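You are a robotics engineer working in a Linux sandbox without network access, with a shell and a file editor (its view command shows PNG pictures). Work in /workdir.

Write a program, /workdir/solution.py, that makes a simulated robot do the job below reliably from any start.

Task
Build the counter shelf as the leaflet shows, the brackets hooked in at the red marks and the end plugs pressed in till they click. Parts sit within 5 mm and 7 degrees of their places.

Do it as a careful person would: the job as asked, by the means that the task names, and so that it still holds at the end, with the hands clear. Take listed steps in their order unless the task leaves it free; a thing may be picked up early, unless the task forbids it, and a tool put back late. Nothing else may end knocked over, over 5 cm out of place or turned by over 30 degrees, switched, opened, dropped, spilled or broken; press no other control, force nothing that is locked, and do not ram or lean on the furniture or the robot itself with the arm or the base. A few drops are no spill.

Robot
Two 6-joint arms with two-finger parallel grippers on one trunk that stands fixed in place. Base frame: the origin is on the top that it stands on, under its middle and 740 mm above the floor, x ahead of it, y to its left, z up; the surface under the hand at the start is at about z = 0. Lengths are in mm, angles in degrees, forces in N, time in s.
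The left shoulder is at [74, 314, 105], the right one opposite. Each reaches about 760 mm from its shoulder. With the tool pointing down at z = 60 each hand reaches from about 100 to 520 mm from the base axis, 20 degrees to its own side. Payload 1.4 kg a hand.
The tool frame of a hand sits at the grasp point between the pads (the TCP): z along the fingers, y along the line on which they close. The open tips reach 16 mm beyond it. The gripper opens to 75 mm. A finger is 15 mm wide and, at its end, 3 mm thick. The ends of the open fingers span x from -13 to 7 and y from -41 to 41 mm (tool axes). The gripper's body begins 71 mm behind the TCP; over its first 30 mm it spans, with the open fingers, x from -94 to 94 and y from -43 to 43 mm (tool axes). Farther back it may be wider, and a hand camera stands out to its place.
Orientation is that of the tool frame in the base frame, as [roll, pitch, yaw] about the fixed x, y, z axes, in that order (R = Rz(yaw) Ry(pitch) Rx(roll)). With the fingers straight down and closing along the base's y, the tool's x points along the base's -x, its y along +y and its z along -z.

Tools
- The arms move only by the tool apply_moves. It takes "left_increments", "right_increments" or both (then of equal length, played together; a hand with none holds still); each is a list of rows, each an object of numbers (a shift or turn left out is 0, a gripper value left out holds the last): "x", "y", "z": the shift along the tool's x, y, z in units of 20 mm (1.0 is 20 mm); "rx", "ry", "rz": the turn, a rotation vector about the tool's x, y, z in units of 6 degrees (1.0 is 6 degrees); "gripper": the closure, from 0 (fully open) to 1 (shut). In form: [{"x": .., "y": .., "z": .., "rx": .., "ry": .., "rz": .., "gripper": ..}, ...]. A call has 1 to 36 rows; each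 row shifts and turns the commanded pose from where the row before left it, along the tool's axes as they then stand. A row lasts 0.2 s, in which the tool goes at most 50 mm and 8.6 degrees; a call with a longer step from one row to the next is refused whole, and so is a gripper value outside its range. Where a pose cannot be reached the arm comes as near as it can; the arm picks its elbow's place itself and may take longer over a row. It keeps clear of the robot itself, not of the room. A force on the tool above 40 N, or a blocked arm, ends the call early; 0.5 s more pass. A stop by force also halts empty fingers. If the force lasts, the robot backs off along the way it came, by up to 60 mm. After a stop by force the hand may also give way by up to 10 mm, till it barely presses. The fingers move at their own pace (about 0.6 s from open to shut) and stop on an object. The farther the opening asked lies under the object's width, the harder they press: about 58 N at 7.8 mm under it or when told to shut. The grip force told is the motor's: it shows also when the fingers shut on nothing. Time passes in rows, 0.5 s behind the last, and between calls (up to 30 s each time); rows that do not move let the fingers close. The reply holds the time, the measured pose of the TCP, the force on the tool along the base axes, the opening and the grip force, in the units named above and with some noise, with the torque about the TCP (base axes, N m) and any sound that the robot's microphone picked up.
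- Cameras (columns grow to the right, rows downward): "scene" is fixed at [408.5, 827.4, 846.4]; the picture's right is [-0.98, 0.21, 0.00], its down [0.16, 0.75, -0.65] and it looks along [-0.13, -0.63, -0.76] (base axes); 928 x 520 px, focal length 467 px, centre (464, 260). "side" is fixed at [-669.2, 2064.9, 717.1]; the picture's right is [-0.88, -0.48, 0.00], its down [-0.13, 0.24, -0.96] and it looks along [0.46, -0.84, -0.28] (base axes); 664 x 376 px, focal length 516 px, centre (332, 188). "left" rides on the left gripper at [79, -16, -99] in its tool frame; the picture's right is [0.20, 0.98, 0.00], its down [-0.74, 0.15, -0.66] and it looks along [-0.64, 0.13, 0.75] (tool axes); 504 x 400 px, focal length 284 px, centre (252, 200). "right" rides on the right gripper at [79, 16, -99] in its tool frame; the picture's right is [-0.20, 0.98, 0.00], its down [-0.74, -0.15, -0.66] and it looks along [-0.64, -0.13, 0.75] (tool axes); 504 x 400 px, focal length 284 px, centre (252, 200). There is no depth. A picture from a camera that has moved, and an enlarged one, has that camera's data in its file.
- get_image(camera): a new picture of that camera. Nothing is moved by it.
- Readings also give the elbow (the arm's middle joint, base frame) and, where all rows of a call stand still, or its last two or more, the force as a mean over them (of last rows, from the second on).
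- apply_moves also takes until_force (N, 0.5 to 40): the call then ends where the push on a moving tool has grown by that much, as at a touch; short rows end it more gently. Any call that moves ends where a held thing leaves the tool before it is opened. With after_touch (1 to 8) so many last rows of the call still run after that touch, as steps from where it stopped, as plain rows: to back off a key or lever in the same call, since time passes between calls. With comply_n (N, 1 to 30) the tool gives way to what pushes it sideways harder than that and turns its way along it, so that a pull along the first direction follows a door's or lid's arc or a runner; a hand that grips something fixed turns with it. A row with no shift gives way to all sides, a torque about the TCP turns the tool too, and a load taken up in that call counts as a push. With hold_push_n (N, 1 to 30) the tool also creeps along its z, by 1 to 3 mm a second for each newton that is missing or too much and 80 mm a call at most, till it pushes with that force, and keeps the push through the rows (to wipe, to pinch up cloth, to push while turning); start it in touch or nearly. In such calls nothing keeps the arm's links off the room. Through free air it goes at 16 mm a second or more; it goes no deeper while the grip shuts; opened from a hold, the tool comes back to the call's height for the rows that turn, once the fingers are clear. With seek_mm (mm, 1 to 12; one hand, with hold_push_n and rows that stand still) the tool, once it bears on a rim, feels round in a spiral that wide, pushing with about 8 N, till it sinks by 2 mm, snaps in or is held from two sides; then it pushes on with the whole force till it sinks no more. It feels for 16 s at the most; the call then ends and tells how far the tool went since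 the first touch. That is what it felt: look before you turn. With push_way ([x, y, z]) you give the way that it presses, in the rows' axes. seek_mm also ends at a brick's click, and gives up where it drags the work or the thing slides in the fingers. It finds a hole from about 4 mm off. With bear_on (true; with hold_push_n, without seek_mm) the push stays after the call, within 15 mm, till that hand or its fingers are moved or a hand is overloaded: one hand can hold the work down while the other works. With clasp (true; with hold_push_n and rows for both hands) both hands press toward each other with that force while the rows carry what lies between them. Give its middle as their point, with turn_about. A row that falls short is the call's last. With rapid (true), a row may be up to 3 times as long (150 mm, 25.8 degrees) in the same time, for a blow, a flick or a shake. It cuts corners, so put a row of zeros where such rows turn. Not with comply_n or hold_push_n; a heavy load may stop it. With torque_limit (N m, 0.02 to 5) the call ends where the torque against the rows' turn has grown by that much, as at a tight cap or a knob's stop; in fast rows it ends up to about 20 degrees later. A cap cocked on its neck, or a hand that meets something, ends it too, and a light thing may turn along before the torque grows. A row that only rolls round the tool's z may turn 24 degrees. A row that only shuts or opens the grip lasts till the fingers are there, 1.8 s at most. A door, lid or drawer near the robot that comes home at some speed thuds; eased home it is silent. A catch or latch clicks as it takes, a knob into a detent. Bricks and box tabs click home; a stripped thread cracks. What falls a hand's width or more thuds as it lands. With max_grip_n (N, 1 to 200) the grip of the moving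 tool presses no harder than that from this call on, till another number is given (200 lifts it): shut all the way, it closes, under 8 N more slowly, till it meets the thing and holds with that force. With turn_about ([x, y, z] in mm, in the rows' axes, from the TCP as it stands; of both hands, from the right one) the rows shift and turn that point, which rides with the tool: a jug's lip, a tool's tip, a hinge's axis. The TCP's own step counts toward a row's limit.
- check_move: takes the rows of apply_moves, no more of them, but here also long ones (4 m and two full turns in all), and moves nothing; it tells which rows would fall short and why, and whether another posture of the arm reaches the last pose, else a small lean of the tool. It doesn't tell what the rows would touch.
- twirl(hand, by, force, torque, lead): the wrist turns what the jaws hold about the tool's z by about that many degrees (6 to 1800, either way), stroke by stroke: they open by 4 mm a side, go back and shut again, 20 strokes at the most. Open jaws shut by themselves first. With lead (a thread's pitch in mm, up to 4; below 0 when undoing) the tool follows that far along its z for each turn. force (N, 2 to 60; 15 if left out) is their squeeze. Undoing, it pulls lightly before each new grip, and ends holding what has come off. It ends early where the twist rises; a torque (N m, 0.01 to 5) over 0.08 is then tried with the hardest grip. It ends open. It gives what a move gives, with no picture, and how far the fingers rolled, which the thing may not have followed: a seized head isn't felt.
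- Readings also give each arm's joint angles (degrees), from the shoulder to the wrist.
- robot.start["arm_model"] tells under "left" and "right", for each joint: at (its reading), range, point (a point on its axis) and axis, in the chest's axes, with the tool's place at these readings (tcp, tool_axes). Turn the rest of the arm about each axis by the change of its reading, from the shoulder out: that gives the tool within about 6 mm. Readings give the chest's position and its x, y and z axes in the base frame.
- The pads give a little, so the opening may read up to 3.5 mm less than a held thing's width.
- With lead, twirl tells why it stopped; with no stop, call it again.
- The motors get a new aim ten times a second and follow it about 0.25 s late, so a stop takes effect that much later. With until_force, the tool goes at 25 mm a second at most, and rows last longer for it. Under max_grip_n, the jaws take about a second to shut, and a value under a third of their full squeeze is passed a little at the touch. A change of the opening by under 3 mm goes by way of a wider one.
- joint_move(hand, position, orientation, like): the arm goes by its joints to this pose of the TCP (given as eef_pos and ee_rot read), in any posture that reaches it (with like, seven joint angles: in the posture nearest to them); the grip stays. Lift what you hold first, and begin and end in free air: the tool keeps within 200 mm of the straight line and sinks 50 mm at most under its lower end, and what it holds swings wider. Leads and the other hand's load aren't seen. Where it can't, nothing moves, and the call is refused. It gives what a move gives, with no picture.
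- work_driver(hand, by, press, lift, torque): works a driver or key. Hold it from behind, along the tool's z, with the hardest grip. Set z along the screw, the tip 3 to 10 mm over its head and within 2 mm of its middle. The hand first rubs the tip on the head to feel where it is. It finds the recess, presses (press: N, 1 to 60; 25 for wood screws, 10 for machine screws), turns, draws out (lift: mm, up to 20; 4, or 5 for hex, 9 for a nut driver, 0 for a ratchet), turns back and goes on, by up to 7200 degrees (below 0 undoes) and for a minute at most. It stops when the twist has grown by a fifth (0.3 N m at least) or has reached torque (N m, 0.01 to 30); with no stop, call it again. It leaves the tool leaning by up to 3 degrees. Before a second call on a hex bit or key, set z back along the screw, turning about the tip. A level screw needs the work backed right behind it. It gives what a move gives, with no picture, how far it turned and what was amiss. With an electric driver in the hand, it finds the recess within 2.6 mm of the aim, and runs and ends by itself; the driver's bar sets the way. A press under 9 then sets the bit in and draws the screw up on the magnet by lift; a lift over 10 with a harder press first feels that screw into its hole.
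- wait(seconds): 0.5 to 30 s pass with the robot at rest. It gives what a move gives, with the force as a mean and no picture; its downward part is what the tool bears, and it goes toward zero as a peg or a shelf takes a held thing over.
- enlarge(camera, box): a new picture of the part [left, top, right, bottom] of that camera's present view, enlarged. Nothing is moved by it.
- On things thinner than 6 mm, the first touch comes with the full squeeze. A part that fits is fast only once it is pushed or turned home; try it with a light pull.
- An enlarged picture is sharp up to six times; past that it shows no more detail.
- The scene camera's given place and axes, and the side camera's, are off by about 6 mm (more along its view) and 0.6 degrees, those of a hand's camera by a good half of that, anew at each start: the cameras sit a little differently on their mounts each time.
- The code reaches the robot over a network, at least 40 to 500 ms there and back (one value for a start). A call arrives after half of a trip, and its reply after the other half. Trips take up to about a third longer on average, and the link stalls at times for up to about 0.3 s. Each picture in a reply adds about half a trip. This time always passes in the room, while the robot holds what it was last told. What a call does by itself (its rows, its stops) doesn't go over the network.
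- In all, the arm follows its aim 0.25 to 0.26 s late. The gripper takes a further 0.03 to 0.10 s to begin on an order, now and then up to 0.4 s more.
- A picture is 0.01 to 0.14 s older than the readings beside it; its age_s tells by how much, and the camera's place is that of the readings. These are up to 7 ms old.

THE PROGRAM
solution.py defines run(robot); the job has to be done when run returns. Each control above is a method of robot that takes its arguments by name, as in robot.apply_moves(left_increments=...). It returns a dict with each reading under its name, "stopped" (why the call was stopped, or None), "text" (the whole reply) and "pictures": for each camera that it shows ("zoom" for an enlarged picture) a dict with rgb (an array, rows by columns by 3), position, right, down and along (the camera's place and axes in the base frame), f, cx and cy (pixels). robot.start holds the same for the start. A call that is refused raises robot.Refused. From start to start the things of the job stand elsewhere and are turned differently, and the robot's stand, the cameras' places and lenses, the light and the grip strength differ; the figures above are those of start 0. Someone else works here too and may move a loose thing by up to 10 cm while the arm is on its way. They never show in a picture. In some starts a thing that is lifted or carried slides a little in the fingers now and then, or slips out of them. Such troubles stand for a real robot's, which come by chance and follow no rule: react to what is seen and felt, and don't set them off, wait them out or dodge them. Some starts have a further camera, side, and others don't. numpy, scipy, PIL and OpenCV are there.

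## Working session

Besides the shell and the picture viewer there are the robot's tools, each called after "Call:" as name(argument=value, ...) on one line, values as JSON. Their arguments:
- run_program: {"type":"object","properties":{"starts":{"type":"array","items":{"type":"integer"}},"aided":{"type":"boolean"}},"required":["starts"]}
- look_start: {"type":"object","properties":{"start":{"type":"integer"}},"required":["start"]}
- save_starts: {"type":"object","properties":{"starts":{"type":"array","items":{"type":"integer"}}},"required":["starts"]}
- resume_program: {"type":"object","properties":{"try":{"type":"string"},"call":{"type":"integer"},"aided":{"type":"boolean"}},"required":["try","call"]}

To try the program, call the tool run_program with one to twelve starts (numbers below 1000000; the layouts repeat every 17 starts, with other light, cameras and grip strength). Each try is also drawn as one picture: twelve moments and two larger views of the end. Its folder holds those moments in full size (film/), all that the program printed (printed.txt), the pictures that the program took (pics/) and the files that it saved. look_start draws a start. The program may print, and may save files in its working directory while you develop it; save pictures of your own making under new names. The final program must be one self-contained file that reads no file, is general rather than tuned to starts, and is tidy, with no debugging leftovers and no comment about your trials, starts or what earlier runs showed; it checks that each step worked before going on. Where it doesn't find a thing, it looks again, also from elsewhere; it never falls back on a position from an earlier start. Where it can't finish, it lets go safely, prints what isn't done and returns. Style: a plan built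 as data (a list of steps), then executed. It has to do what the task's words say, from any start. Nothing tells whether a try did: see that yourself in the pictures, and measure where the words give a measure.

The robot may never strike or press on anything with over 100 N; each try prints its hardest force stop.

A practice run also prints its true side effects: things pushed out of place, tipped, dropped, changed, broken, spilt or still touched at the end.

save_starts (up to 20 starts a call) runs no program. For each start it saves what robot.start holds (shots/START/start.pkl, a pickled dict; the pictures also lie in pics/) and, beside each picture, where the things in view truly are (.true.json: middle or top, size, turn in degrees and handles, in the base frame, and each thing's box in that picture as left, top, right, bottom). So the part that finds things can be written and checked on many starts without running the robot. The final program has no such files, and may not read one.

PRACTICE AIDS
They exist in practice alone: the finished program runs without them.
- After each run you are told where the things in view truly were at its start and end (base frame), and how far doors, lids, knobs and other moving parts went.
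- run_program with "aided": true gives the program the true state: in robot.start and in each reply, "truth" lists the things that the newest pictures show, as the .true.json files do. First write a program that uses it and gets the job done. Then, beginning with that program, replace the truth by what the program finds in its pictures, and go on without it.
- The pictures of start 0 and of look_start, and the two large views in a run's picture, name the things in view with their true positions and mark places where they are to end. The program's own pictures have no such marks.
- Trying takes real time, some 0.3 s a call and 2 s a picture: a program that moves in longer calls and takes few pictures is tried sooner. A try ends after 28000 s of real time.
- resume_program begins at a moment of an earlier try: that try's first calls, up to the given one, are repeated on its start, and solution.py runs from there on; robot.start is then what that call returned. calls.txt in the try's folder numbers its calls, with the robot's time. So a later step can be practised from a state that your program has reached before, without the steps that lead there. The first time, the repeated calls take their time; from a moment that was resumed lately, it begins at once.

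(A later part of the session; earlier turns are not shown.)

```bash
cd /workdir && cat src/c_parts.py dev/h.py dev/fk2.py dev/build.py dev/lg.sh; grep -n "furnish" src/*.py
```

```text
# ---------------------------------------------------------------------------
# The kit. In the finished shelf x runs along it, y to its back and z up
# ---------------------------------------------------------------------------

SOCKET_X, SOCKET_Y, PLINTH_TOP = 120.0, 55.0, 17.5
PEG_X, HOLE_Y, BOARD = 85.0, -38.0, 9.2


def plinth_shape():
    pieces, marks = [(box(170, 85, (0, PLINTH_TOP)), WOOD, 1)], []
    for x in (-SOCKET_X, SOCKET_X):
        socket = layers((18.5, 15.35, PLINTH_TOP), (18.5, 15.35, 66.1), (17.4, 14.25, 68.6))
        pieces.append((socket + (x, SOCKET_Y, 0), GREY, 0))
        marks.append((patch(14.4, 11.4, (68.6, 68.6)) + (x, SOCKET_Y, 0), (0, 0, 1), None))
    return Shape(pieces, marks)


def upright_shape():
    """Its origin is the middle of its foot."""
    marks = [(patch(10.6, 7.6, (280, 280)), (0, 0, 1), None)]
    for s in (-1, 1):
        marks += [(patch((3.3 * s, 7.7 * s), (-10, -10), (z, z + 18)), (0, -1, 0), None) for z in range(62, 223, 32)]
        for z in (62, 190):
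            marks += [(patch((8.1 * s, 13.1 * s), (-10, -10), (z, z + 50)), (0, -1, 0), RED),
                      (patch((13.1 * s, 13.1 * s), (-10, 4), (z, z + 50)), (s, 0, 0), RED)]
    return Shape([(layers((11.5, 8.5, 0), (13.1, 10, 3), (13.1, 10, 280)), GREY, 0)], marks)


def bracket_shape():
    """Its origin is the top of its heel."""
    pieces = [(prism((-6.8, 6.8), [(0, 0), (0, -48), (-12, -48), (-106, -14), (-106, 0)]), GREY, 0),
              (box(6.8, (-106, -100), (0, 6)), GREY, 0)]
    hook = [(3.7, -2), (8, -2), (9.5, -3.5), (9.5, -12.4), (8, -13.9), (5.2, -13.9), (3.7, -12.4)]
    for z, x in itertools.product((0, -32), ((4.2, 6.8), (-6.8, -4.2))):
        pieces += [(box(x, (0, 3.7), (z - 8, z - 2)), GREY, 0), (prism(x, hook) + (0, 0, z), GREY, 0)]
    return Shape(pieces)


def board_shape():
    """Its origin is the middle of its underside."""
    pieces, marks = [(box(160, 48, (0, BOARD)), WOOD, 0.5)], []
    for s in (-1, 1):
        pieces.append((layers((4, (-28, 30), 0), (2, (-26, 28), -6)) + (106 * s, 0, 0), WOOD, 0))
        marks += [(ring(PEG_X * s, HOLE_Y, z, 4.2), (0, 0, z - 5), None) for z in (0, BOARD)]
    return Shape(pieces, marks)


def rail_shape():
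    """Its origin is the middle of its underside."""
    pieces = [(box(120, 6, (0, 20)), GREEN, 1)]
    for x in (-PEG_X, PEG_X):
        pieces += [(np.vstack([ring(x, 0, 0, 3.2, 6), ring(x, 0, -4.5, 3.2, 6)]), GREEN, 0),
                   (np.vstack([ring(x, 0, -4.5, 3.2, 6), ring(x, 0, -8, 1.5, 6)]), GREEN, 0)]
    return Shape(pieces)


def plug_shape():
    """Its origin is the middle of its head's underside."""
    return Shape([(box(12.9, 9.9, (0, 14)), GREY, 1.5), (layers((9.5, 6.5, 0), (9.5, 6.5, -8), (8.3, 5.3, -10)), GREY, 0)])


def tray_shape(side):
    """Its y runs away from the robot; side is 1 for the left tray and -1 for the right one."""
    boxes = [box(110, 170, (0, 8))]
    for s in (-1, 1):
        boxes += [box((107 * s, 110 * s), 170, (8, 15)), box(107, (167 * s, 170 * s), (8, 15)),
                  box((25 + 3.6 * s, 25 + 7.4 * s), (-80, 120), (8, 18)), box((-95, -61), (95 * s, 105 * s), (8, 18)),
                  box((78 + 5.5 * s, 78 + 9.3 * s), 60, (8, 30))]
        boxes += [box((-25 + 7.2 * s, -25 + 11 * s), (y - 53, y - 23), (8, 28)) for y in (0, 155)]
    boxes += [box((-34, -16), (y - 136, y - 124), (8, 41)) for y in (0, 155)]
    return Shape([(corners * (-side, 1, 1), GREY, 0.7) for corners in boxes])


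def leaflet_shape():
    return Shape([(prism((-210, 210), [(-96.5, 0), (96.5, 0), (39, 265), (37, 265)]), GREY, 0)])


SHAPES = {"plinth": plinth_shape(), "upright": upright_shape(), "bracket": bracket_shape(), "board": board_shape(),
          "rail": rail_shape(), "plug": plug_shape(), "left tray": tray_shape(1), "right tray": tray_shape(-1),
          "leaflet": leaflet_shape()}


FIXTURES = ("plinth", "left tray", "right tray", "leaflet")


def grid(*ranges):
    return np.array(list(itertools.product(*map(np.atleast_1d, ranges))), float)


# weight: N; grips: (axis to close along, width, points for the pads); flats: (way to close along, width, middle) for
# pinching it where it lies flat; turns: about z, those that leave it the same; keys: the points that must line up, to
# within slack; way: its offsets from its place, from free air on, each with the push (N) at its end and how near to it
# the keys must come
Part = collections.namedtuple("Part", "weight grips flats turns keys slack way", defaults=[(), (0,), None, None, None])
PARTS = {
    "plinth": Part(7, [(axis, width, grid((-SOCKET_X, SOCKET_X), SOCKET_Y, 52)) for axis, width in ((0, 37), (1, 30.7))]),
    "upright": Part(2.2, [(0, 26.2, grid(0, 0, range(80, 221, 20))), (1, 20, grid(0, 0, range(80, 221, 35)))], (), (0,),
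                    grid((-13, 13), 0, (0, 30)), (1.5, 1.5, 7),
                    [((0, 0, 62), 0, 0), ((0, 0, 38), (0, 0, -0.5), 8), ((0, 0, 0), (0, 0, -4), 3.5)]),
    "bracket": Part(0.7, [(0, 13.6, grid(0, range(-96, -5, 10), (-6, -13))), (2, 48, grid((-7, 0, 7), (-7, -4), -24))],
                    [((0, 0.17, 0.98), 52.3 + 0.362 * y, (0, y, -26.2 - 0.181 * y)) for y in range(-90, -19, 10)], (0,),
                    grid(0, 9, (-8, -40)), (0.7, 3, 1.8),
                    [((0, -15, 9), 0, 0), ((0, 0, 9), (0, 1, 0), 4), ((0, 0, 0), (0, 0.5, -4), 3)]),
    "board": Part(1.8, [(2, BOARD, np.vstack([grid(range(-75, 76, 25), (-34, -24, 24, 34), 4.6), grid((-145, 145), (-34, -15, 10), 4.6)]))], (), (0,),
                  grid((-120, 120), (-48, 48), 0), (2.5, 3, 5),
                  [((0, -7, 17), 0, 0), ((0, 0, 15), (0, 0.7, 0), 7), ((0, 0, 0), (0, 0.3, -2.5), 3.5)]),
    "rail": Part(0.5, [(1, 12, grid(range(-60, 61, 20), 0, (12, 15))), (2, 20, grid(range(-50, 51, 25), (-7, 0, 7), 10))],
                 [((0, 0, 1), 20, (x, 0, 10)) for x in (-55, 0, 55)], (0, 180),
                 grid((-PEG_X, PEG_X), 0, -8), (1.3, 1.3, 3.5),
                 [((0, 0, 14), 0, 0), ((0, 0, 0), (0, 0, -3), 2.5)]),
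    "plug": Part(0.1, [(0, 25.8, grid(0, (-3, 0, 3), (9, 12, 15))), (1, 19.8, grid((-4, 0, 4), 0, (9, 12, 15))),
                       (0, 19, grid(0, 0, -13)), (1, 13, grid(0, 0, -13))], (), (0, 180),
                 grid((-8, 8), 0, -10), (1.1, 1.1, 3),
                 [((0, 0, 15), 0, 0), ((0, 0, 2), (0, 0, -2), 4)]),
}
# dev harness: builds prog from src, logs to log.txt, saves overlays and checkpoints
import os
os.environ['OMP_NUM_THREADS']='1'
import sys,json,pickle,time,glob,traceback,types
prog=types.ModuleType('prog');sys.modules['prog']=prog
for _f in sorted(glob.glob('/workdir/src/[a-y]_*.py')): exec(compile(open(_f).read(),_f,'exec'),prog.__dict__)
globals().update({k:v for k,v in prog.__dict__.items() if not k.startswith('__')})
cv2.setNumThreads(1)
_l=open('/workdir/dev/lib.py').read();exec(_l[_l.index('np.set_print'):])
START=int(os.getcwd().split('start')[-1]) if 'start' in os.getcwd() else 0
LOG=open('log.txt','a',buffering=1);TXT=open('text.txt','a',buffering=1);TRU=open('truth.txt','a',buffering=1);ST=dict(calls=0,clock=0,pic=0,cpu=time.process_time())
def fmt(w):
    if isinstance(w,(float,np.floating)): return f'{w:.2f}'
    if isinstance(w,np.ndarray): return '['+' '.join(f'{v:.1f}' for v in w.ravel())+']'
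    return str(w)
def note(*w): print(f"{ST['clock']:5.0f} c{ST['calls']}",*map(fmt,w),file=LOG)
prog.note=note
class Proxy:
    def __init__(s,r): s.r=r;s.start=r.start;s.Refused=r.Refused;s.last=r.start
    def __getattr__(s,n):
        def f(**k):
            ST['calls']+=1;r=getattr(s.r,n)(**k);ST['clock']=r.get('clock',ST['clock']);s.last=r
            print(ST['calls'],n,r['text'].replace('\n',' | '),file=TXT)
            if 'out of reach' in r['text'] or (n=='check_move' and 'short' in r['text'] and not globals().get('re')): note('REACH',n,[l[:200] for l in r['text'].split('\n') if 'reach' in l or 'short' in l])
            if 'truth' in r: print(ST['calls'],json.dumps([(t['name'],t.get('centre'),t.get('yaw'),t.get('tilt')) for t in r['truth']]),file=TRU)
            if r.get('stopped'): note('STOPPED',n,r['stopped'])
            for ln in r['text'].split('\n'):
                if any(w in ln.lower() for w in('click','thud','sound','crack')): note('SOUND',ln[:150])
            return r
        return f
_fit=Belief.fit;SEEN=[]
def fit(self,view,bodies,*a,**k):
    o=_fit(self,view,bodies,*a,**k);SEEN.extend(o);return o
Belief.fit=fit
def overlay(view,outl,tag=''):
    ST['pic']+=1;im=draw(view,outl);os.makedirs('o',exist_ok=True)
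    cv2.imwrite(f"o/{ST['pic']:03}r.jpg",view.rgb[:,:,::-1].astype(np.uint8),[1,96]);pickle.dump(dict(f=view.f,c=view.centre,C=view.camera.pose,b=[(o.body.name,o.body.pose) for o in outl]),open(f"o/{ST['pic']:03}.pkl",'wb'))
    cv2.putText(im,f"{ST['pic']} {view.camera.name} {tag}",(4,14),0,.5,(255,255,0),1);cv2.imwrite(f"o/{ST['pic']:03}.jpg",im[:,:,::-1],[1,90])
_dig=World.digest
def digest(self,eye,view,wanted=(),*a,**k):
    SEEN.clear();t=time.process_time();seen=_dig(self,eye,view,wanted,*a,**k);overlay(view,SEEN)
    note(f"  pic{ST['pic']}",view.camera.name,f'{time.process_time()-t:.1f}s',' '.join(f"{'*' if o.body in wanted else ''}{o.body.name[:3]}{support([o]):.1f}" for o in SEEN),*['MISS '+b.name for b in wanted if b not in seen])
    return seen
World.digest=digest
_play=World.play;REC=[]
def play(self,aims,**k):
    try: _play(self,aims,**k)
    finally:
        for a,x in aims.items():
            REC.append((ST['calls'],a.name,a.held and a.held.name,bool(k.get('rapid')),x[-1],a.motors,a.force,a.held and a.held.local))
            note('    mv',a.name[0],len(x),'lag',a.motors-x[-1],'F',a.force)
World.play=play
NAMED={**{('S',k):v for k,v in SHAPES.items()},**{('F',k):v for k,v in FINGERS.items()},('P',0):PALM};IDS={id(v):k for k,v in NAMED.items()}
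def save(name,*state):
    class P(pickle.Pickler):
        def persistent_id(s,o): return ('R',0) if isinstance(o,Proxy) else IDS.get(id(o))
    P(open(f'ck_{name}.pkl','wb')).dump((dict(ST),state));note('CHECKPOINT',name,'cpu',time.process_time()-ST['cpu'])
def restore(path,robot):
    class U(pickle.Unpickler):
        def persistent_load(s,k): return robot if k==('R',0) else NAMED[k]
    st,state=U(open(path,'rb')).load();st.pop('cpu');ST.update(st);return state
_step=prog.do_step
def do_step(W,step,built):
    save(PLAN.index(step),W,built);return _step(W,step,built)
prog.do_step=do_step
_rec=prog.recover
def recover(W,*a,**k):
    e=sys.exc_info()[1]
    if e: note('   why',type(e).__name__,[getattr(x,'name','') for x in e.args],[f.name for f in traceback.extract_tb(e.__traceback__)][1:])
    return _rec(W,*a,**k)
prog.recover=recover
def compare(W):
    tb=truth_bodies(json.load(open(f'/workdir/shots/truth{START%17}.json')));out=[]
    for b in W.things:
        o=min([t for t in tb if t.name==b.name] or [b],key=lambda t:norm(t.middle-b.middle))
        out.append(f"{b.name[:3]}{norm(o.middle-b.middle):.0f}/{min(norm(rotvec(inv(o.pose@turn(z=a))@b.pose)) for a in (PARTS[b.name].turns if b.name in PARTS else (0,))):.0f}")
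    note('COMPARE',*out)
_comp=Survey.complete
def complete(S,*a,**k):
    t=time.process_time();r=_comp(S,*a,**k);note('SURVEY rounds',S.round+1,'missing',S.missing(),'cpu',time.process_time()-t)
    if not S.lost: compare(S.world)
    return r
Survey.complete=complete
def resume(robot,path):
    W,built=restore(path,robot)
    try: all(do_step(W,s,built) for s in PLAN if s.name not in built)
    finally: recover(W,clear=True)
def main(robot): prog.run(robot)
def run(robot):
    try: main(Proxy(robot))
    except Exception: note(traceback.format_exc())
    import resource
    pickle.dump(REC,open('rec.pkl','wb'));note('END cpu',time.process_time()-ST['cpu'],'MB',resource.getrusage(0).ru_maxrss//1024)
# offline run of the whole plan with truth instead of the survey, no vision
import sys,os,json
sys.path.insert(0,'/workdir/dev');from fake import *
Fake.wait=lambda s,**k:s.reply()
n=int(sys.argv[1]);os.makedirs(f'/tmp/start{n}',exist_ok=True);os.chdir(f'/tmp/start{n}');open('log.txt','w')
g={};exec(open('/workdir/dev/h.py').read(),g);R=Fake(n%17);P=g['prog'];np=P.np
P.World.digest=lambda s,e,v,wanted=(),**k:list(wanted);P.World.find_fingers=lambda s,a:True;P.Fitting.miss=lambda s,k:np.zeros(3);P.is_seated=(lambda f:lambda p,T:f(p,T) or P.norm(p.pose[:3,3]-T[:3,3])<15)(P.is_seated);P.Fitting.press=(lambda f:lambda s:f(s) or True)(P.Fitting.press)
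def so(leg,part,f=P.shut_on): R.w=float(leg.grasp.width);f(leg,part)
P.shut_on=so;P.View.__init__=lambda s,p,c:(P.Lens.__init__(s,p,c),setattr(s,'rgb',np.zeros((2,2,3))))[0]
def complete(S):
    W=S.world
    if W.things:
        for b in S.lost: W.add(b.name,b.pose,(2,2))
        return
    if len(sys.argv)>2: W0,_=g['restore'](f'/workdir/runs/{sys.argv[2]}/ck_s.pkl',None);bodies=W0.things
    else: bodies=g['truth_bodies'](json.load(open(f'/workdir/shots/truth{n%17}.json')))
    for b in bodies: W.add(b.name,b.pose,(1,.3))
    c=np.mean([b.middle for b in W.things if 'tray' in b.name],0);W.furnish(c[0]+250)
    if not W.find('leaflet'): W.add('leaflet',P.level(c[0]+130,c[1],0,-90),(1,1))
P.Survey.complete=complete
g['run'](R);print('time',R.t)
import glob
def text(): return ''.join(open(f).read().rstrip('\n')+'\n\n\n' for f in sorted(glob.glob('/workdir/src/[a-y]_*.py'))).rstrip('\n')+'\n'
if __name__=='__main__': open('/workdir/dev/prog.py','w').write(text())
#!/bin/bash
# lg.sh run [pattern-to-drop]
grep -v "^ *\(File\|\^\|~\)\|${2:-  pic\|  mv}" /workdir/runs/$1*/log.txt -h | cut -c1-${W:-200}
src/g_world.py:26:        self.furnish(560, box((190, 900), 1200, (0, 105)), layers(((350, 900), (-280, 420), 0), ((485, 900), (-280, 420), 275)))
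src/g_world.py:28:    def furnish(self, wall, *unexplored):
src/g_xsurvey.py:375:        world.furnish(x + 250)
```

```bash
cd /workdir && cat src/g_xsurvey.py
```

```text
# ---------------------------------------------------------------------------
# Finding things: many placings of a shape are tried against several pictures
# ---------------------------------------------------------------------------

# count: how many there are; reach: the mm by which a first guess may be off; tries: how many guesses that takes;
# proof: the share of its edges that must show; probes: points of it that are grey; zone: for the large things, the
# least and the most of x, y and yaw
Stock = collections.namedtuple("Stock", "count reach tries proof probes zone", defaults=[None, None])
STOCK = {"left tray": Stock(1, 12, 12000, 0.45, grid(0, (-140, 140), 8), ((230, 100, -125), (500, 700, -55))),
         "right tray": Stock(1, 12, 12000, 0.45, grid(0, (-140, 140), 8), ((230, -650, -125), (500, -50, -55))),
         "plinth": Stock(1, 9, 25000, 0.48, grid((-SOCKET_X, SOCKET_X), SOCKET_Y, 45), ((120, -220, 0), (400, 320, 360))),
         "upright": Stock(2, 8, 30000, 0.55), "board": Stock(2, 10, 30000, 0.55), "rail": Stock(2, 8, 10000, 0.55),
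         "bracket": Stock(4, 7, 30000, 0.56), "plug": Stock(2, 4, 40000, 0.64)}
TRAYS = ("left tray", "right tray")


def holders(kind, tray):
    """Where a tray's holders would keep the parts of a kind."""
    s = 1 if tray == "left tray" else -1
    return {"upright": [shift(78 * s, -140, 28) @ turn(x=-90)],
            "board": [pose((-83 * s, 0, 56), rot(120 * unit((-1, s, -s))))],
            "rail": [shift(-25 * s, 20, 18) @ turn(z=90)],
            "bracket": [shift(25 * s, y, 56) for y in (-20, 135)]}.get(kind, [])


@functools.cache
def loaded(tray):
    """The shape of a tray with the two large parts in it."""
    pieces, marks = [piece for piece in SHAPES[tray].pieces if piece[0][:, 2].max() < 16], []
    for kind in ("upright", "board"):
        (T,) = holders(kind, tray)
        pieces += [(apply(T, corners), *rest) for corners, *rest in SHAPES[kind].pieces]
        marks += [(apply(T, outline), T[:3, :3] @ normal, colour) for outline, normal, colour in SHAPES[kind].marks if colour]
    return Shape(pieces, marks)


@functools.cache
def rests(kind):
    """The poses in which a part can lie on a level surface, its middle over the origin."""
    shape, found = SHAPES[kind], [np.eye(4)] * (kind != "board")
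    hull, middle = ConvexHull(shape.corners), shape.skin.mean(0)
    for plane in np.unique(hull.equations.round(3), axis=0):
        foot = middle - (plane[:3] @ middle + plane[3] + 0.2) * plane[:3]
        if (hull.equations[:, :3] @ foot + hull.equations[:, 3]).max() < 0 and norm(foot - middle) < 30:
            if all(T[2, :3] @ plane[:3] > -0.99 for T in found):
                found.append(inv(frame((0, 0, 0), -plane[:3], (0.3, 1, 0.2))))
    return [shift(*-apply(T, shape.centre)[:2], -apply(T, shape.corners)[:, 2].min()) @ T for T in found]


def bulk(shape):
    """Points all over a shape and within it."""
    return np.vstack([shell(shape), 0.55 * shell(shape) + np.r_[0.45 * shape.centre, 0]])


def spun(T, twists, centre):
    """Poses turned about a point of theirs and shifted."""
    R, pivot = Rotation.from_rotvec(np.radians(twists[:, 3:])).as_matrix(), T[:, :3, :3] @ centre + T[:, :3, 3]
    result = T.copy()
    result[:, :3, :3] = R @ T[:, :3, :3]
    result[:, :3, 3] = pivot + twists[:, :3] - result[:, :3, :3] @ centre
    return result


class Shot:
    """A view that is kept, with the robot as it stood in it."""

    STEP, FAR = 4, 3000

    def __init__(self, view, robot):
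        self.view, self.noted = view, []
        self.robot = [Body(b.name, b.shape, inv(view.camera.pose) @ b.pose, view.camera) for b in robot]
        columns, rows = np.meshgrid(*(np.arange(0, n, self.STEP) + self.STEP / 2 - 0.5 for n in view.size))
        self.rays = np.dstack([(np.dstack([columns, rows]) - view.centre) / view.f, np.ones(rows.shape)])
        self.depth = np.full(rows.shape, self.FAR, np.float32)

    def shadow(self, body):
        """The depth at which a body stands in each part of the picture."""
        C, depth = self.view.camera.pose, np.full_like(self.depth, self.FAR)
        for corners, planes in zip((p[0] for p in body.shape.pieces), solids([body])):
            pixels, depths = self.view.project(apply(body.pose, corners))
            if depths.max() > 1:
                (left, top), (right, bottom) = np.clip([pixels.min(0) / self.STEP, pixels.max(0) / self.STEP + 1], 0, 999).astype(int)
                rays, part = self.rays[top:bottom, left:right], depth[top:bottom, left:right]
                own = planes @ C
                slope = np.tensordot(own[:, :3], rays, (1, 2)) + 1e-9
                at = -own[:, 3, None, None] / slope
                enters, leaves = np.where(slope < 0, at, -np.inf).max(0), np.where(slope > 0, at, np.inf).min(0)
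                part[:] = np.where((enters < leaves) & (enters > 0), np.minimum(part, enters), part)
        return depth

    def screen(self, things):
        """Takes note of what is known to stand in the picture."""
        for body in [b for b in self.robot + things if b not in self.noted]:
            self.depth = np.minimum(self.depth, self.shadow(body))
            if body.name not in ("link", "finger"):
                self.view.claim(Outline(self.view, body, screens(self.robot + things), 9000))
            self.noted.append(body)

    def locate(self, p, slack):
        """For points in the camera's frame (3 x ...): their places in the picture's maps, and which of them show."""
        view, z = self.view, np.maximum(p[2], 1)
        u, v = ((p[k] * (view.f / z) + np.float32(view.centre[k] + 0.5)).astype(np.int32) for k in (0, 1))
        shown = (u >= 2) & (u < view.size[0] - 2) & (v >= 2) & (v < view.size[1] - 2)
        shown &= z < self.depth.ravel().take(v // self.STEP * self.depth.shape[1] + u // self.STEP, mode="clip") + slack
        return v * view.size[0] + u, shown

    def tint(self, points, colour):
        """How well points agree with a colour, and which of them show."""
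        at, shown = self.locate(apply(inv(self.view.camera.pose), points).T, 6)
        return self.view.colour[colour].ravel().take(at, mode="clip") / 255, shown

    def rate(self, shape, T, count, reach):
        """For each pose of a shape: how much of it shows, and how much of that lies on edges and has its colour."""
        view, f4 = self.view, np.float32
        M = (inv(view.camera.pose) @ T).astype(f4)
        R, t = M[:, :3, :3].transpose(1, 0, 2), M[:, :3, 3].T[:, :, None]
        eye = -(R * t).sum(0)
        long = np.nonzero(shape.length > min(8, 1.5 * reach))[0]
        k = long[np.linspace(0, len(long) - 1, count).astype(int)]
        p, way = R @ shape.point[k].T.astype(f4) + t, R @ shape.way[k].T.astype(f4)
        front1, front2 = (eye @ n[k].T.astype(f4) > (n * shape.point)[k].sum(1).astype(f4) for n in (shape.n1, shape.n2))
        du, dv = (way[j] - p[j] / p[2] * way[2] for j in (0, 1))
        layer = (np.arctan2(du, -dv) * f4(BINS / np.pi) + f4(BINS + 0.5)).astype(np.int32) % BINS
        at, shown = self.locate(p, 3 + reach)
        shown &= view.claimed.ravel().take(at, mode="clip") == 0
        scale = view.f / np.maximum(M[:, 2, 3:], 60)
        weight = np.where(front1 & front2, f4(0.45), front1 | front2) * shown * np.minimum(np.hypot(du, dv), 1)
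        distance = view.distance.ravel().take(layer * view.size.prod() + at, mode="clip") / (3 + 2 * reach * scale)
        near = (weight / (1 + distance * distance)).sum(1)
        k = slice(count // 2)
        at, shown = self.locate(R @ shape.skin[k].T.astype(f4) + t, 3 + reach)
        shown &= eye @ shape.skin_normal[k].T.astype(f4) > (shape.skin_normal * shape.skin)[k].sum(1).astype(f4)
        tint = shown * np.where(shape.skin_colour[k] == RED, f4(3), f4(1))
        hue = (view.colour.ravel().take(shape.skin_colour[k] * view.size.prod() + at, mode="clip") * tint).sum(1) / 255
        worth = np.minimum(scale[:, 0] * shape.radius / 25, 1) / count
        return worth * weight.sum(1), worth * near * (0.25 + 0.75 * (hue + 0.7) / (tint.sum(1) + 1))


def rating(shots, shape, T, count, reach):
    """By how much poses of a shape agree with the shots, beyond chance."""
    shown, agreed = np.zeros((2, len(T)))
    middles = T[:, :3, :3] @ shape.centre + T[:, :3, 3]
    for shot in shots:
        pixels, depth = shot.view.project(middles)
        index = np.nonzero(shot.view.shows(pixels, -0.5 * shape.radius * shot.view.f / np.maximum(depth, 100)[:, None]))[0]
        for part in np.array_split(index, 1 + len(index) * count // 100000) if len(index) else ():
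            more = shot.rate(shape, T[part], count, reach)
            shown[part], agreed[part] = shown[part] + more[0], agreed[part] + more[1]
    return (agreed - (0.2 + 0.014 * reach) * shown) / (shown + 0.4) ** 0.7


def distinct(shape, T, scores, apart, count, crowd):
    """The best poses that differ by some mm, with no more than a crowd of them in one spot."""
    order = np.argsort(-scores)[:12000]
    ends = np.vstack([shape.centre, shape.centre + np.diag(np.ptp(shape.corners, axis=0)) / 2])
    marks = (T[order, :3, :3] @ ends.T + T[order, :3, 3:]).transpose(2, 1, 0).astype(np.float32)
    room, kept = np.full(len(order), crowd), []
    while (room > 0).any() and len(kept) < count:
        kept.append((room > 0).argmax())
        away = abs(marks - marks[:, :, kept[-1], None]).max(1)
        room -= (away[0] < 12 + 0.2 * shape.radius) + crowd * (away.max(0) <= apart)
    return order[kept]


def search(shots, shape, T, reach, merit, wobble, spots=18):
    """The best placings of a shape and their scores. The most promising of many poses climb, from coarse to fine."""
    points, count, size = 36, 260, np.ptp(shape.corners, axis=0)
    T = T[distinct(shape, T, rating(shots, shape, T, points, reach) + merit(T, reach), reach, count, count // spots)]
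    while reach > 0.8:
        spread = 0.55 * reach * np.r_[1, 1, wobble, np.degrees(np.r_[wobble, wobble, 1] / shape.radius)]
        twists = spread * RANDOM.standard_normal((len(T), 7000 // count, 6))
        twists[:, :6], points, reach = 0, min(points + 12, 110), 0.75 * reach
        twists[:, 1:6, :3] = RANDOM.normal(0, 0.12 * size.max(), (len(T), 5, 1)) * T[:, None, :3, size.argmax()]
        tries = spun(np.repeat(T, twists.shape[1], 0), twists.reshape(-1, 6), shape.centre)
        best = np.argsort(-rating(shots, shape, tries, points, reach).reshape(len(T), -1))[:, :4]
        mean = spun(T, np.take_along_axis(twists, best[..., None], 1).mean(1), shape.centre)
        T = np.stack([mean, tries[best[:, 0] + twists.shape[1] * np.arange(len(T))]], 1).reshape(-1, 4, 4)
        scores = rating(shots, shape, T, points, reach) + merit(T, reach)
        better = scores.reshape(-1, 2).argmax(1) + np.arange(0, len(T), 2)
        count = max(50, int(0.7 * count))
        best = better[distinct(shape, T[better], scores[better], reach, count, max(5, count // spots))]
        T, scores = T[best], scores[best]
        leaders = distinct(shape, T, scores, 1, 8, 1)
        if reach > 1.5 and wobble > 0.3:
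            turns = [(0, 0, 0, 0, 0, angle) for angle in (90, 180) for _ in leaders]
            T = np.vstack([T, spun(np.tile(T[leaders], (2, 1, 1)), np.array(turns, float), shape.centre)])
    return T[leaders], scores[leaders]


class Survey:
    """Looks around with all cameras till every thing is found; lost ones are sought first where they last were."""

    def __init__(self, world, lost=()):
        self.world, self.lost, self.shots, self.hunches = world, lost, [], []
        self.points = grid(range(60, 631, 30), range(-720, 781, 30), 20)
        self.covered, self.round = np.zeros(len(self.points)), 0

    def missing(self):
        return [kind for kind, stock in STOCK.items() if len(self.world.find(kind)) < stock.count]

    def likelihood(self, points, kinds):
        """How likely it is that a missing thing of these kinds lies at each of some points. A tray brings half the kit."""
        def around(middle, x, y):
            return np.exp(-0.5 * (((points - middle)[:, :2] / (x, y)) ** 4).sum(1))

        world = self.world
        zones = [np.array(STOCK[kind].zone)[:, :2] for kind in kinds if STOCK[kind].zone]
        value = 0.01 + sum(2 * around((*zone.mean(0), 0), *np.ptp(zone, axis=0) / 2.5) for zone in zones)
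        trays = [b.middle for b in world.things if b.name in TRAYS]
        for tray in trays:
            own = collections.Counter(b.name for b in world.things if norm(b.origin - tray) <= norm(b.origin - trays).min())
            lacking = any(own[kind] < STOCK[kind].count / 2 for kind in kinds if not STOCK[kind].zone)
            value += around(tray - (15, 0, 0), 260, 200) * (1 if lacking and not self.lost else 0.08)
        value += sum(2 * around(b.middle, 110, 110) for b in self.lost if b.name in kinds)
        return value * (world.room.shape.depth(points) > 0 if world.find("leaflet") else 1)

    def worth(self):
        """What a look at each point of the table is worth now."""
        worth = self.likelihood(self.points, self.missing()) * (0.02 + np.exp(-1.5 * self.covered))
        for middle in self.hunches:
            worth[norm(self.points - middle).argmin()] += 0.2 * worth.sum()
        return worth

    def shoot(self, eye, spot=None, width=None):
        world = self.world
        view = world.view(eye, spot, width)
        for body in [b for b in world.things if b.name not in FIXTURES and b.parent is None]:
            world.belief.loosen(body, (0.35, 0.15))
        world.digest(eye, view)
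        if eye is not world:
            view.camera = Body(eye.name, parent=eye.camera)
            world.belief.loosen(view.camera, (0.1, 0.02))
            world.belief.attach(view.camera, None)
        self.covered += view.sight(self.points, screens(world.scenery(eye)))
        self.shots.append(Shot(view, [b for b in world.scenery(eye) if b not in world.things]))
        alike = [shot for shot in self.shots if (shot.view.camera is world.camera) == (eye is world)]
        if len(alike) > (4 if eye is world else 10):
            self.discard(alike[0])

    def discard(self, shot):
        self.shots.remove(shot)
        if shot.view.camera is not self.world.camera:
            self.world.belief.forget(shot.view.camera)

    def look_from_afar(self):
        """Enlarges the part of the scene camera's view that is worth most."""
        world, points = self.world, self.points
        worth = self.worth() * (world.lens.sight(points, screens(world.scenery(world))) > 0)
        spot = max(points[np.argsort(-worth)[:200:4]], key=lambda point: worth @ (norm(points - point) < 220))
        self.shoot(world, spot, 400)

    def look_from_near(self):
        """Brings the camera of a free hand to where it is worth most."""
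        worth = self.worth()
        choices = [c for arm in self.world.arms if not arm.held for c in self.world.lookouts(arm, self.points, worth)]
        for _, arm, q in sorted(choices, key=lambda choice: -choice[0]):
            if self.world.send_to(arm, [q]):
                self.shoot(arm)
                for middle in [m for m in self.hunches if arm.lens.sight(m[None], screens(arm.fingers))[0]][:2]:
                    self.shoot(arm, middle, 170)
                return

    def verdict(self, body):
        """How well the shots bear a thing out, with and without the edges of known things, and from how many places."""
        results = []
        for fresh in (True, False):
            outlines = [Outline(shot.view, body, screens(self.world.things + shot.robot), fresh=fresh) for shot in self.shots]
            outlines = [o for o in outlines if o.weight.sum() > 2]
            for outline in outlines:
                outline.collect(5)
            outlines = sorted(outlines, key=lambda o: support([o]))[len(outlines) // 4:]
            results.append((support(outlines), len({tuple(o.view.camera.pose[:3, 3] // 30) for o in outlines if support([o]) > 0.45})))
        return min(results)

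    def levels(self, points):
        """The height of the surface that bears a thing at each of some points."""
        heights = np.zeros(len(points))
        for body in self.world.things:
            corners = apply(body.pose, body.shape.pieces[0][0])
            if np.ptp(corners[:, 2]) < 25 and body.shape.radius > 150 and body.name != "upright":
                top = corners[:, 2].max()
                inside = (solids([body])[0] @ (np.c_[points[:, :2], points[:, :2] * 0] + (0, 0, top - 4, 1)).T).max(0) < 0
                heights[inside & ((top < 25) | (RANDOM.random(len(points)) < 0.4))] = top
        return heights

    def tinted(self, points, colour):
        """How far the shots agree that points have a colour."""
        tint = shown = 0
        for shot in self.shots:
            value, shows = shot.tint(points, colour)
            tint, shown = tint + value * shows, shown + shows
        return (tint + 0.1) / (shown + 0.5)

    def bareness(self, points):
        """How far the table is free of grey things around some points."""
        grey = cv2.blur(self.tinted(grid(range(0, 700, 10), range(-800, 900, 10), 0), GREY).reshape(70, -1), (9, 9))
        rows, columns = np.clip((points[:, :2] + (5, 805)) // 10, 0, (69, 169)).astype(int).T
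        return (1 - grey[rows, columns]) ** 2

    def guesses(self, kind, spots=None):
        """Poses in which a thing may lie, anywhere or around some spots, drawn where the shots show its colour."""
        stock, shape, poses = STOCK[kind], SHAPES[kind], np.array(rests(kind))
        for shot in self.shots:
            shot.screen(self.world.things)
        count = (6 if kind != "plinth" else 12) * stock.tries
        if stock.zone:
            places, rest = RANDOM.uniform(*stock.zone, (count, 3)), np.zeros(count, int)
            yaws, places[:, 2] = places[:, 2].copy(), 0
            spin = Rotation.from_euler("z", yaws[:, None], degrees=True)
            odds = np.prod([self.tinted(places + spin.apply(probe), GREY) ** 2 for probe in stock.probes], 0)
        else:
            odds = self.likelihood(self.points, [kind]) * (self.covered > 0)
            if spots is None:
                places = RANDOM.choice(self.points, count, p=odds / odds.sum()) + RANDOM.uniform(-15, 15, (count, 3))
            else:
                places = RANDOM.choice(spots, stock.tries) + RANDOM.normal(0, 0.25 * shape.radius, (stock.tries, 3))
            count = len(places)
            yaws, places[:, 2] = RANDOM.uniform(0, 360, count), self.levels(places)
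            rest = RANDOM.integers(len(poses), size=count) * ((kind != "plug") | (RANDOM.random(count) < 0.4))
            odds = self.tinted(places + (poses[:, :3, :3] @ shape.centre + poses[:, :3, 3])[rest], shape.skin_colour[0]) ** 5
            odds *= 1 + 12 * self.bareness(places)
        k = np.argsort(RANDOM.exponential(size=count) / odds)[:stock.tries]
        T = spun(poses[rest[k]], np.column_stack([places[k], np.zeros((len(k), 2)), yaws[k]]), shape.centre)
        return np.vstack([T] + [[b.pose @ H] for b in self.world.things if b.name in TRAYS for H in holders(kind, b.name)])

    def bear_out(self, bodies, shots):
        for shot in shots:
            self.world.belief.fit(shot.view, bodies, self.world.things + shot.robot, tries=1500, count=2)

    def face_up(self, rail):
        """Turns a rail over if its pegs show on the other side of the bar."""
        over = rail.pose @ shift(z=20) @ turn(x=180)
        bar, votes = solids([rail])[:1], []
        for T in (rail.pose, over):
            pegs, vote = apply(T, grid((-PEG_X, PEG_X), (-1, 1), (-3, -5))), 0
            for shot in self.shots:
                eye, (tint, shown) = shot.view.camera.pose[:3, 3], shot.tint(pegs, GREEN)
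                apart = ~hidden(eye, 2 * pegs - eye, (bar - (0, 0, 0, 1.5), np.array([[*rail.middle, 130]])))
                vote += (tint - 0.4) @ (shown & apart)
            votes.append(vote + 0.5 * T[2, 2])
        note("pegs", np.array(votes))
        if votes[1] > votes[0]:
            rail.pose = over

    def find_tray(self, kind):
        """Looks for a loaded tray in the newest shot, whose camera may still be well off."""
        world, shot = self.world, self.shots[-1]
        wobble = 0.1 if shot.view.camera is world.camera else 0.6
        found = search([shot], loaded(kind), self.guesses(kind), STOCK[kind].reach, lambda T, reach: 0, wobble)
        for T, score in list(zip(*found))[:2]:
            start = world.belief.snapshot()
            bodies = [world.add(kind, level(*T[:2, 3], 0, heading(T)), (15, 15, 0.3, 0.1, 0.1, 2.5))]
            for part in ("upright", "board"):
                bodies.append(world.add(part, holders(part, kind)[0], (1, 0.4), bodies[0]))
            self.bear_out(bodies, self.shots[::-1])
            verdicts = [self.verdict(b) for b in bodies]
            note("tray", kind, bodies[0].middle, heading(T), score, np.array(verdicts))
            if all(good for _, good in verdicts[1:]) and np.mean([v[0] for v in verdicts]) > 0.5:
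                for body in bodies[1:]:
                    world.belief.attach(body, None)
                return
            for body in bodies:
                world.remove(body)
            world.belief.restore(start)

    def find_leaflet(self):
        """It stands between the trays, just before the wall."""
        world = self.world
        for body in world.find("leaflet"):
            world.remove(body)
        x, y, _ = np.mean([b.middle for b in world.things if b.name in TRAYS], 0)
        leaflet = world.add("leaflet", level(x + 130, y, 0, -90), (8, 8, 0.3, 0.1, 0.1, 1.5))
        self.bear_out([leaflet], self.shots)
        note("leaflet", leaflet.middle, heading(leaflet.pose), *self.verdict(leaflet))
        world.furnish(x + 250)

    def candidates(self, kind):
        """Poses in which a missing thing seems to lie. For the small parts the best spots are searched again."""
        world, stock, shape = self.world, STOCK[kind], SHAPES[kind]
        earlier = np.reshape([b.pose for b in self.lost if b.name == kind], (-1, 4, 4))

        def merit(T, reach):
            """A thing mostly stands upright on something; a patch of its colour amid bare table speaks for it."""
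            middles = T[:, :3, :3] @ shape.centre + T[:, :3, 3]
            room = clearance(bulk(shape), T, solids([world.table, *world.things]), 10.0) if len(T) < 1000 else 0
            there = (abs(T[:, None] - earlier)[:, :, :3].max(3).max(2) < 4).any(1)
            return (0.2 * self.bareness(middles) * self.tinted(middles, shape.pieces[0][1]) + 0.04 * (T[:, 2, 2] > 0.9)
                    - 0.03 * np.maximum(0, abs(room) - 1 - 0.5 * reach) * ~there)

        T, scores = search(self.shots, shape, np.vstack([self.guesses(kind), earlier]), stock.reach, merit, 0.1 if stock.zone else 0.6)
        if kind in ("bracket", "plug"):
            best = T[:stock.count - len(world.find(kind)) + 1]
            more = self.guesses(kind, best[:, :3, :3] @ shape.centre + best[:, :3, 3])
            more = search(self.shots, shape, more, 0.7 * stock.reach, merit, 0.6, len(best) + 1)
            T, scores = np.vstack([T, more[0]]), np.r_[scores, more[1]]
        return [T[k] for k in distinct(shape, T, scores, 3, stock.count + 6, 3) if scores[k] > 0.16]

    def place(self, kind, T):
        """Adds a thing, fitted to the shots. One that seems to rest on the table is taken to."""
        shape, spread = SHAPES[kind], (1.5, 2)
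        up = max((rest[2, :3] for rest in rests(kind)), key=lambda up: up @ T[2, :3])
        flat = nudged(T, np.r_[0, 0, 0, np.degrees(np.cross(T[:3, :3] @ up, (0, 0, 1)))], apply(T, shape.centre))
        height = apply(flat, shape.corners)[:, 2].min()
        if STOCK[kind].zone or (up @ T[2, :3] > 0.985 and height < 4.5):
            T, spread = shift(z=-height) @ flat, (3, 3, 0.3, 0.1, 0.1, 1) if STOCK[kind].zone else (1.5, 1.5, 0.5, 0.7, 0.7, 2)
        body = self.world.add(kind, T, spread)
        self.bear_out([body], self.shots)
        if kind == "rail":
            self.face_up(body)
        return body

    def find(self, kind):
        """Adds the things of a kind that two shots bear out; a doubtful one is kept as a hunch."""
        world, stock, trials = self.world, STOCK[kind], []
        for T in self.candidates(kind):
            start, body = world.belief.snapshot(), self.place(kind, T)
            trials.append((*self.verdict(body), body))
            note("try", kind, body.middle, body.pose[2, :3], heading(body.pose, 1), *trials[-1][:2])
            world.remove(body)
            world.belief.restore(start)
        taken = []
        for share, good, body in sorted(trials, key=lambda trial: -trial[0]):
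            if kind in self.missing() and clearance(bulk(body.shape), body.pose, solids(world.things + taken))[0] > -3:
                if share > stock.proof * (1 - 0.015 * self.round) and good > 1:
                    self.place(kind, body.pose)
                elif share > 0.8 * stock.proof and len(taken) < stock.count - len(world.find(kind)):
                    taken.append(body)
        self.hunches += [body.middle for body in taken if kind in self.missing()]

    def complete(self, rounds=10):
        """Gives whether all things are found."""
        world = self.world
        try:
            for self.round in range(rounds):
                for look in (self.look_from_afar, self.look_from_near):
                    look()
                    for kind in TRAYS if not world.find("leaflet") else ():
                        if kind in self.missing():
                            self.find_tray(kind)
                if (not world.find("leaflet") or (self.round == 2 and not world.find("plinth"))) and not set(TRAYS) & set(self.missing()):
                    self.find_leaflet()
                if self.round >= (1 if self.lost else 2) and world.find("leaflet"):
                    self.hunches = []
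                    for kind in self.missing():
                        self.find(kind)
                    if not self.missing():
                        break
        finally:
            for shot in list(self.shots):
                self.discard(shot)
            world.belief.cov[:len(world.first_doubt), :len(world.first_doubt)] += 0.02 * world.first_doubt
        return not self.missing()
```

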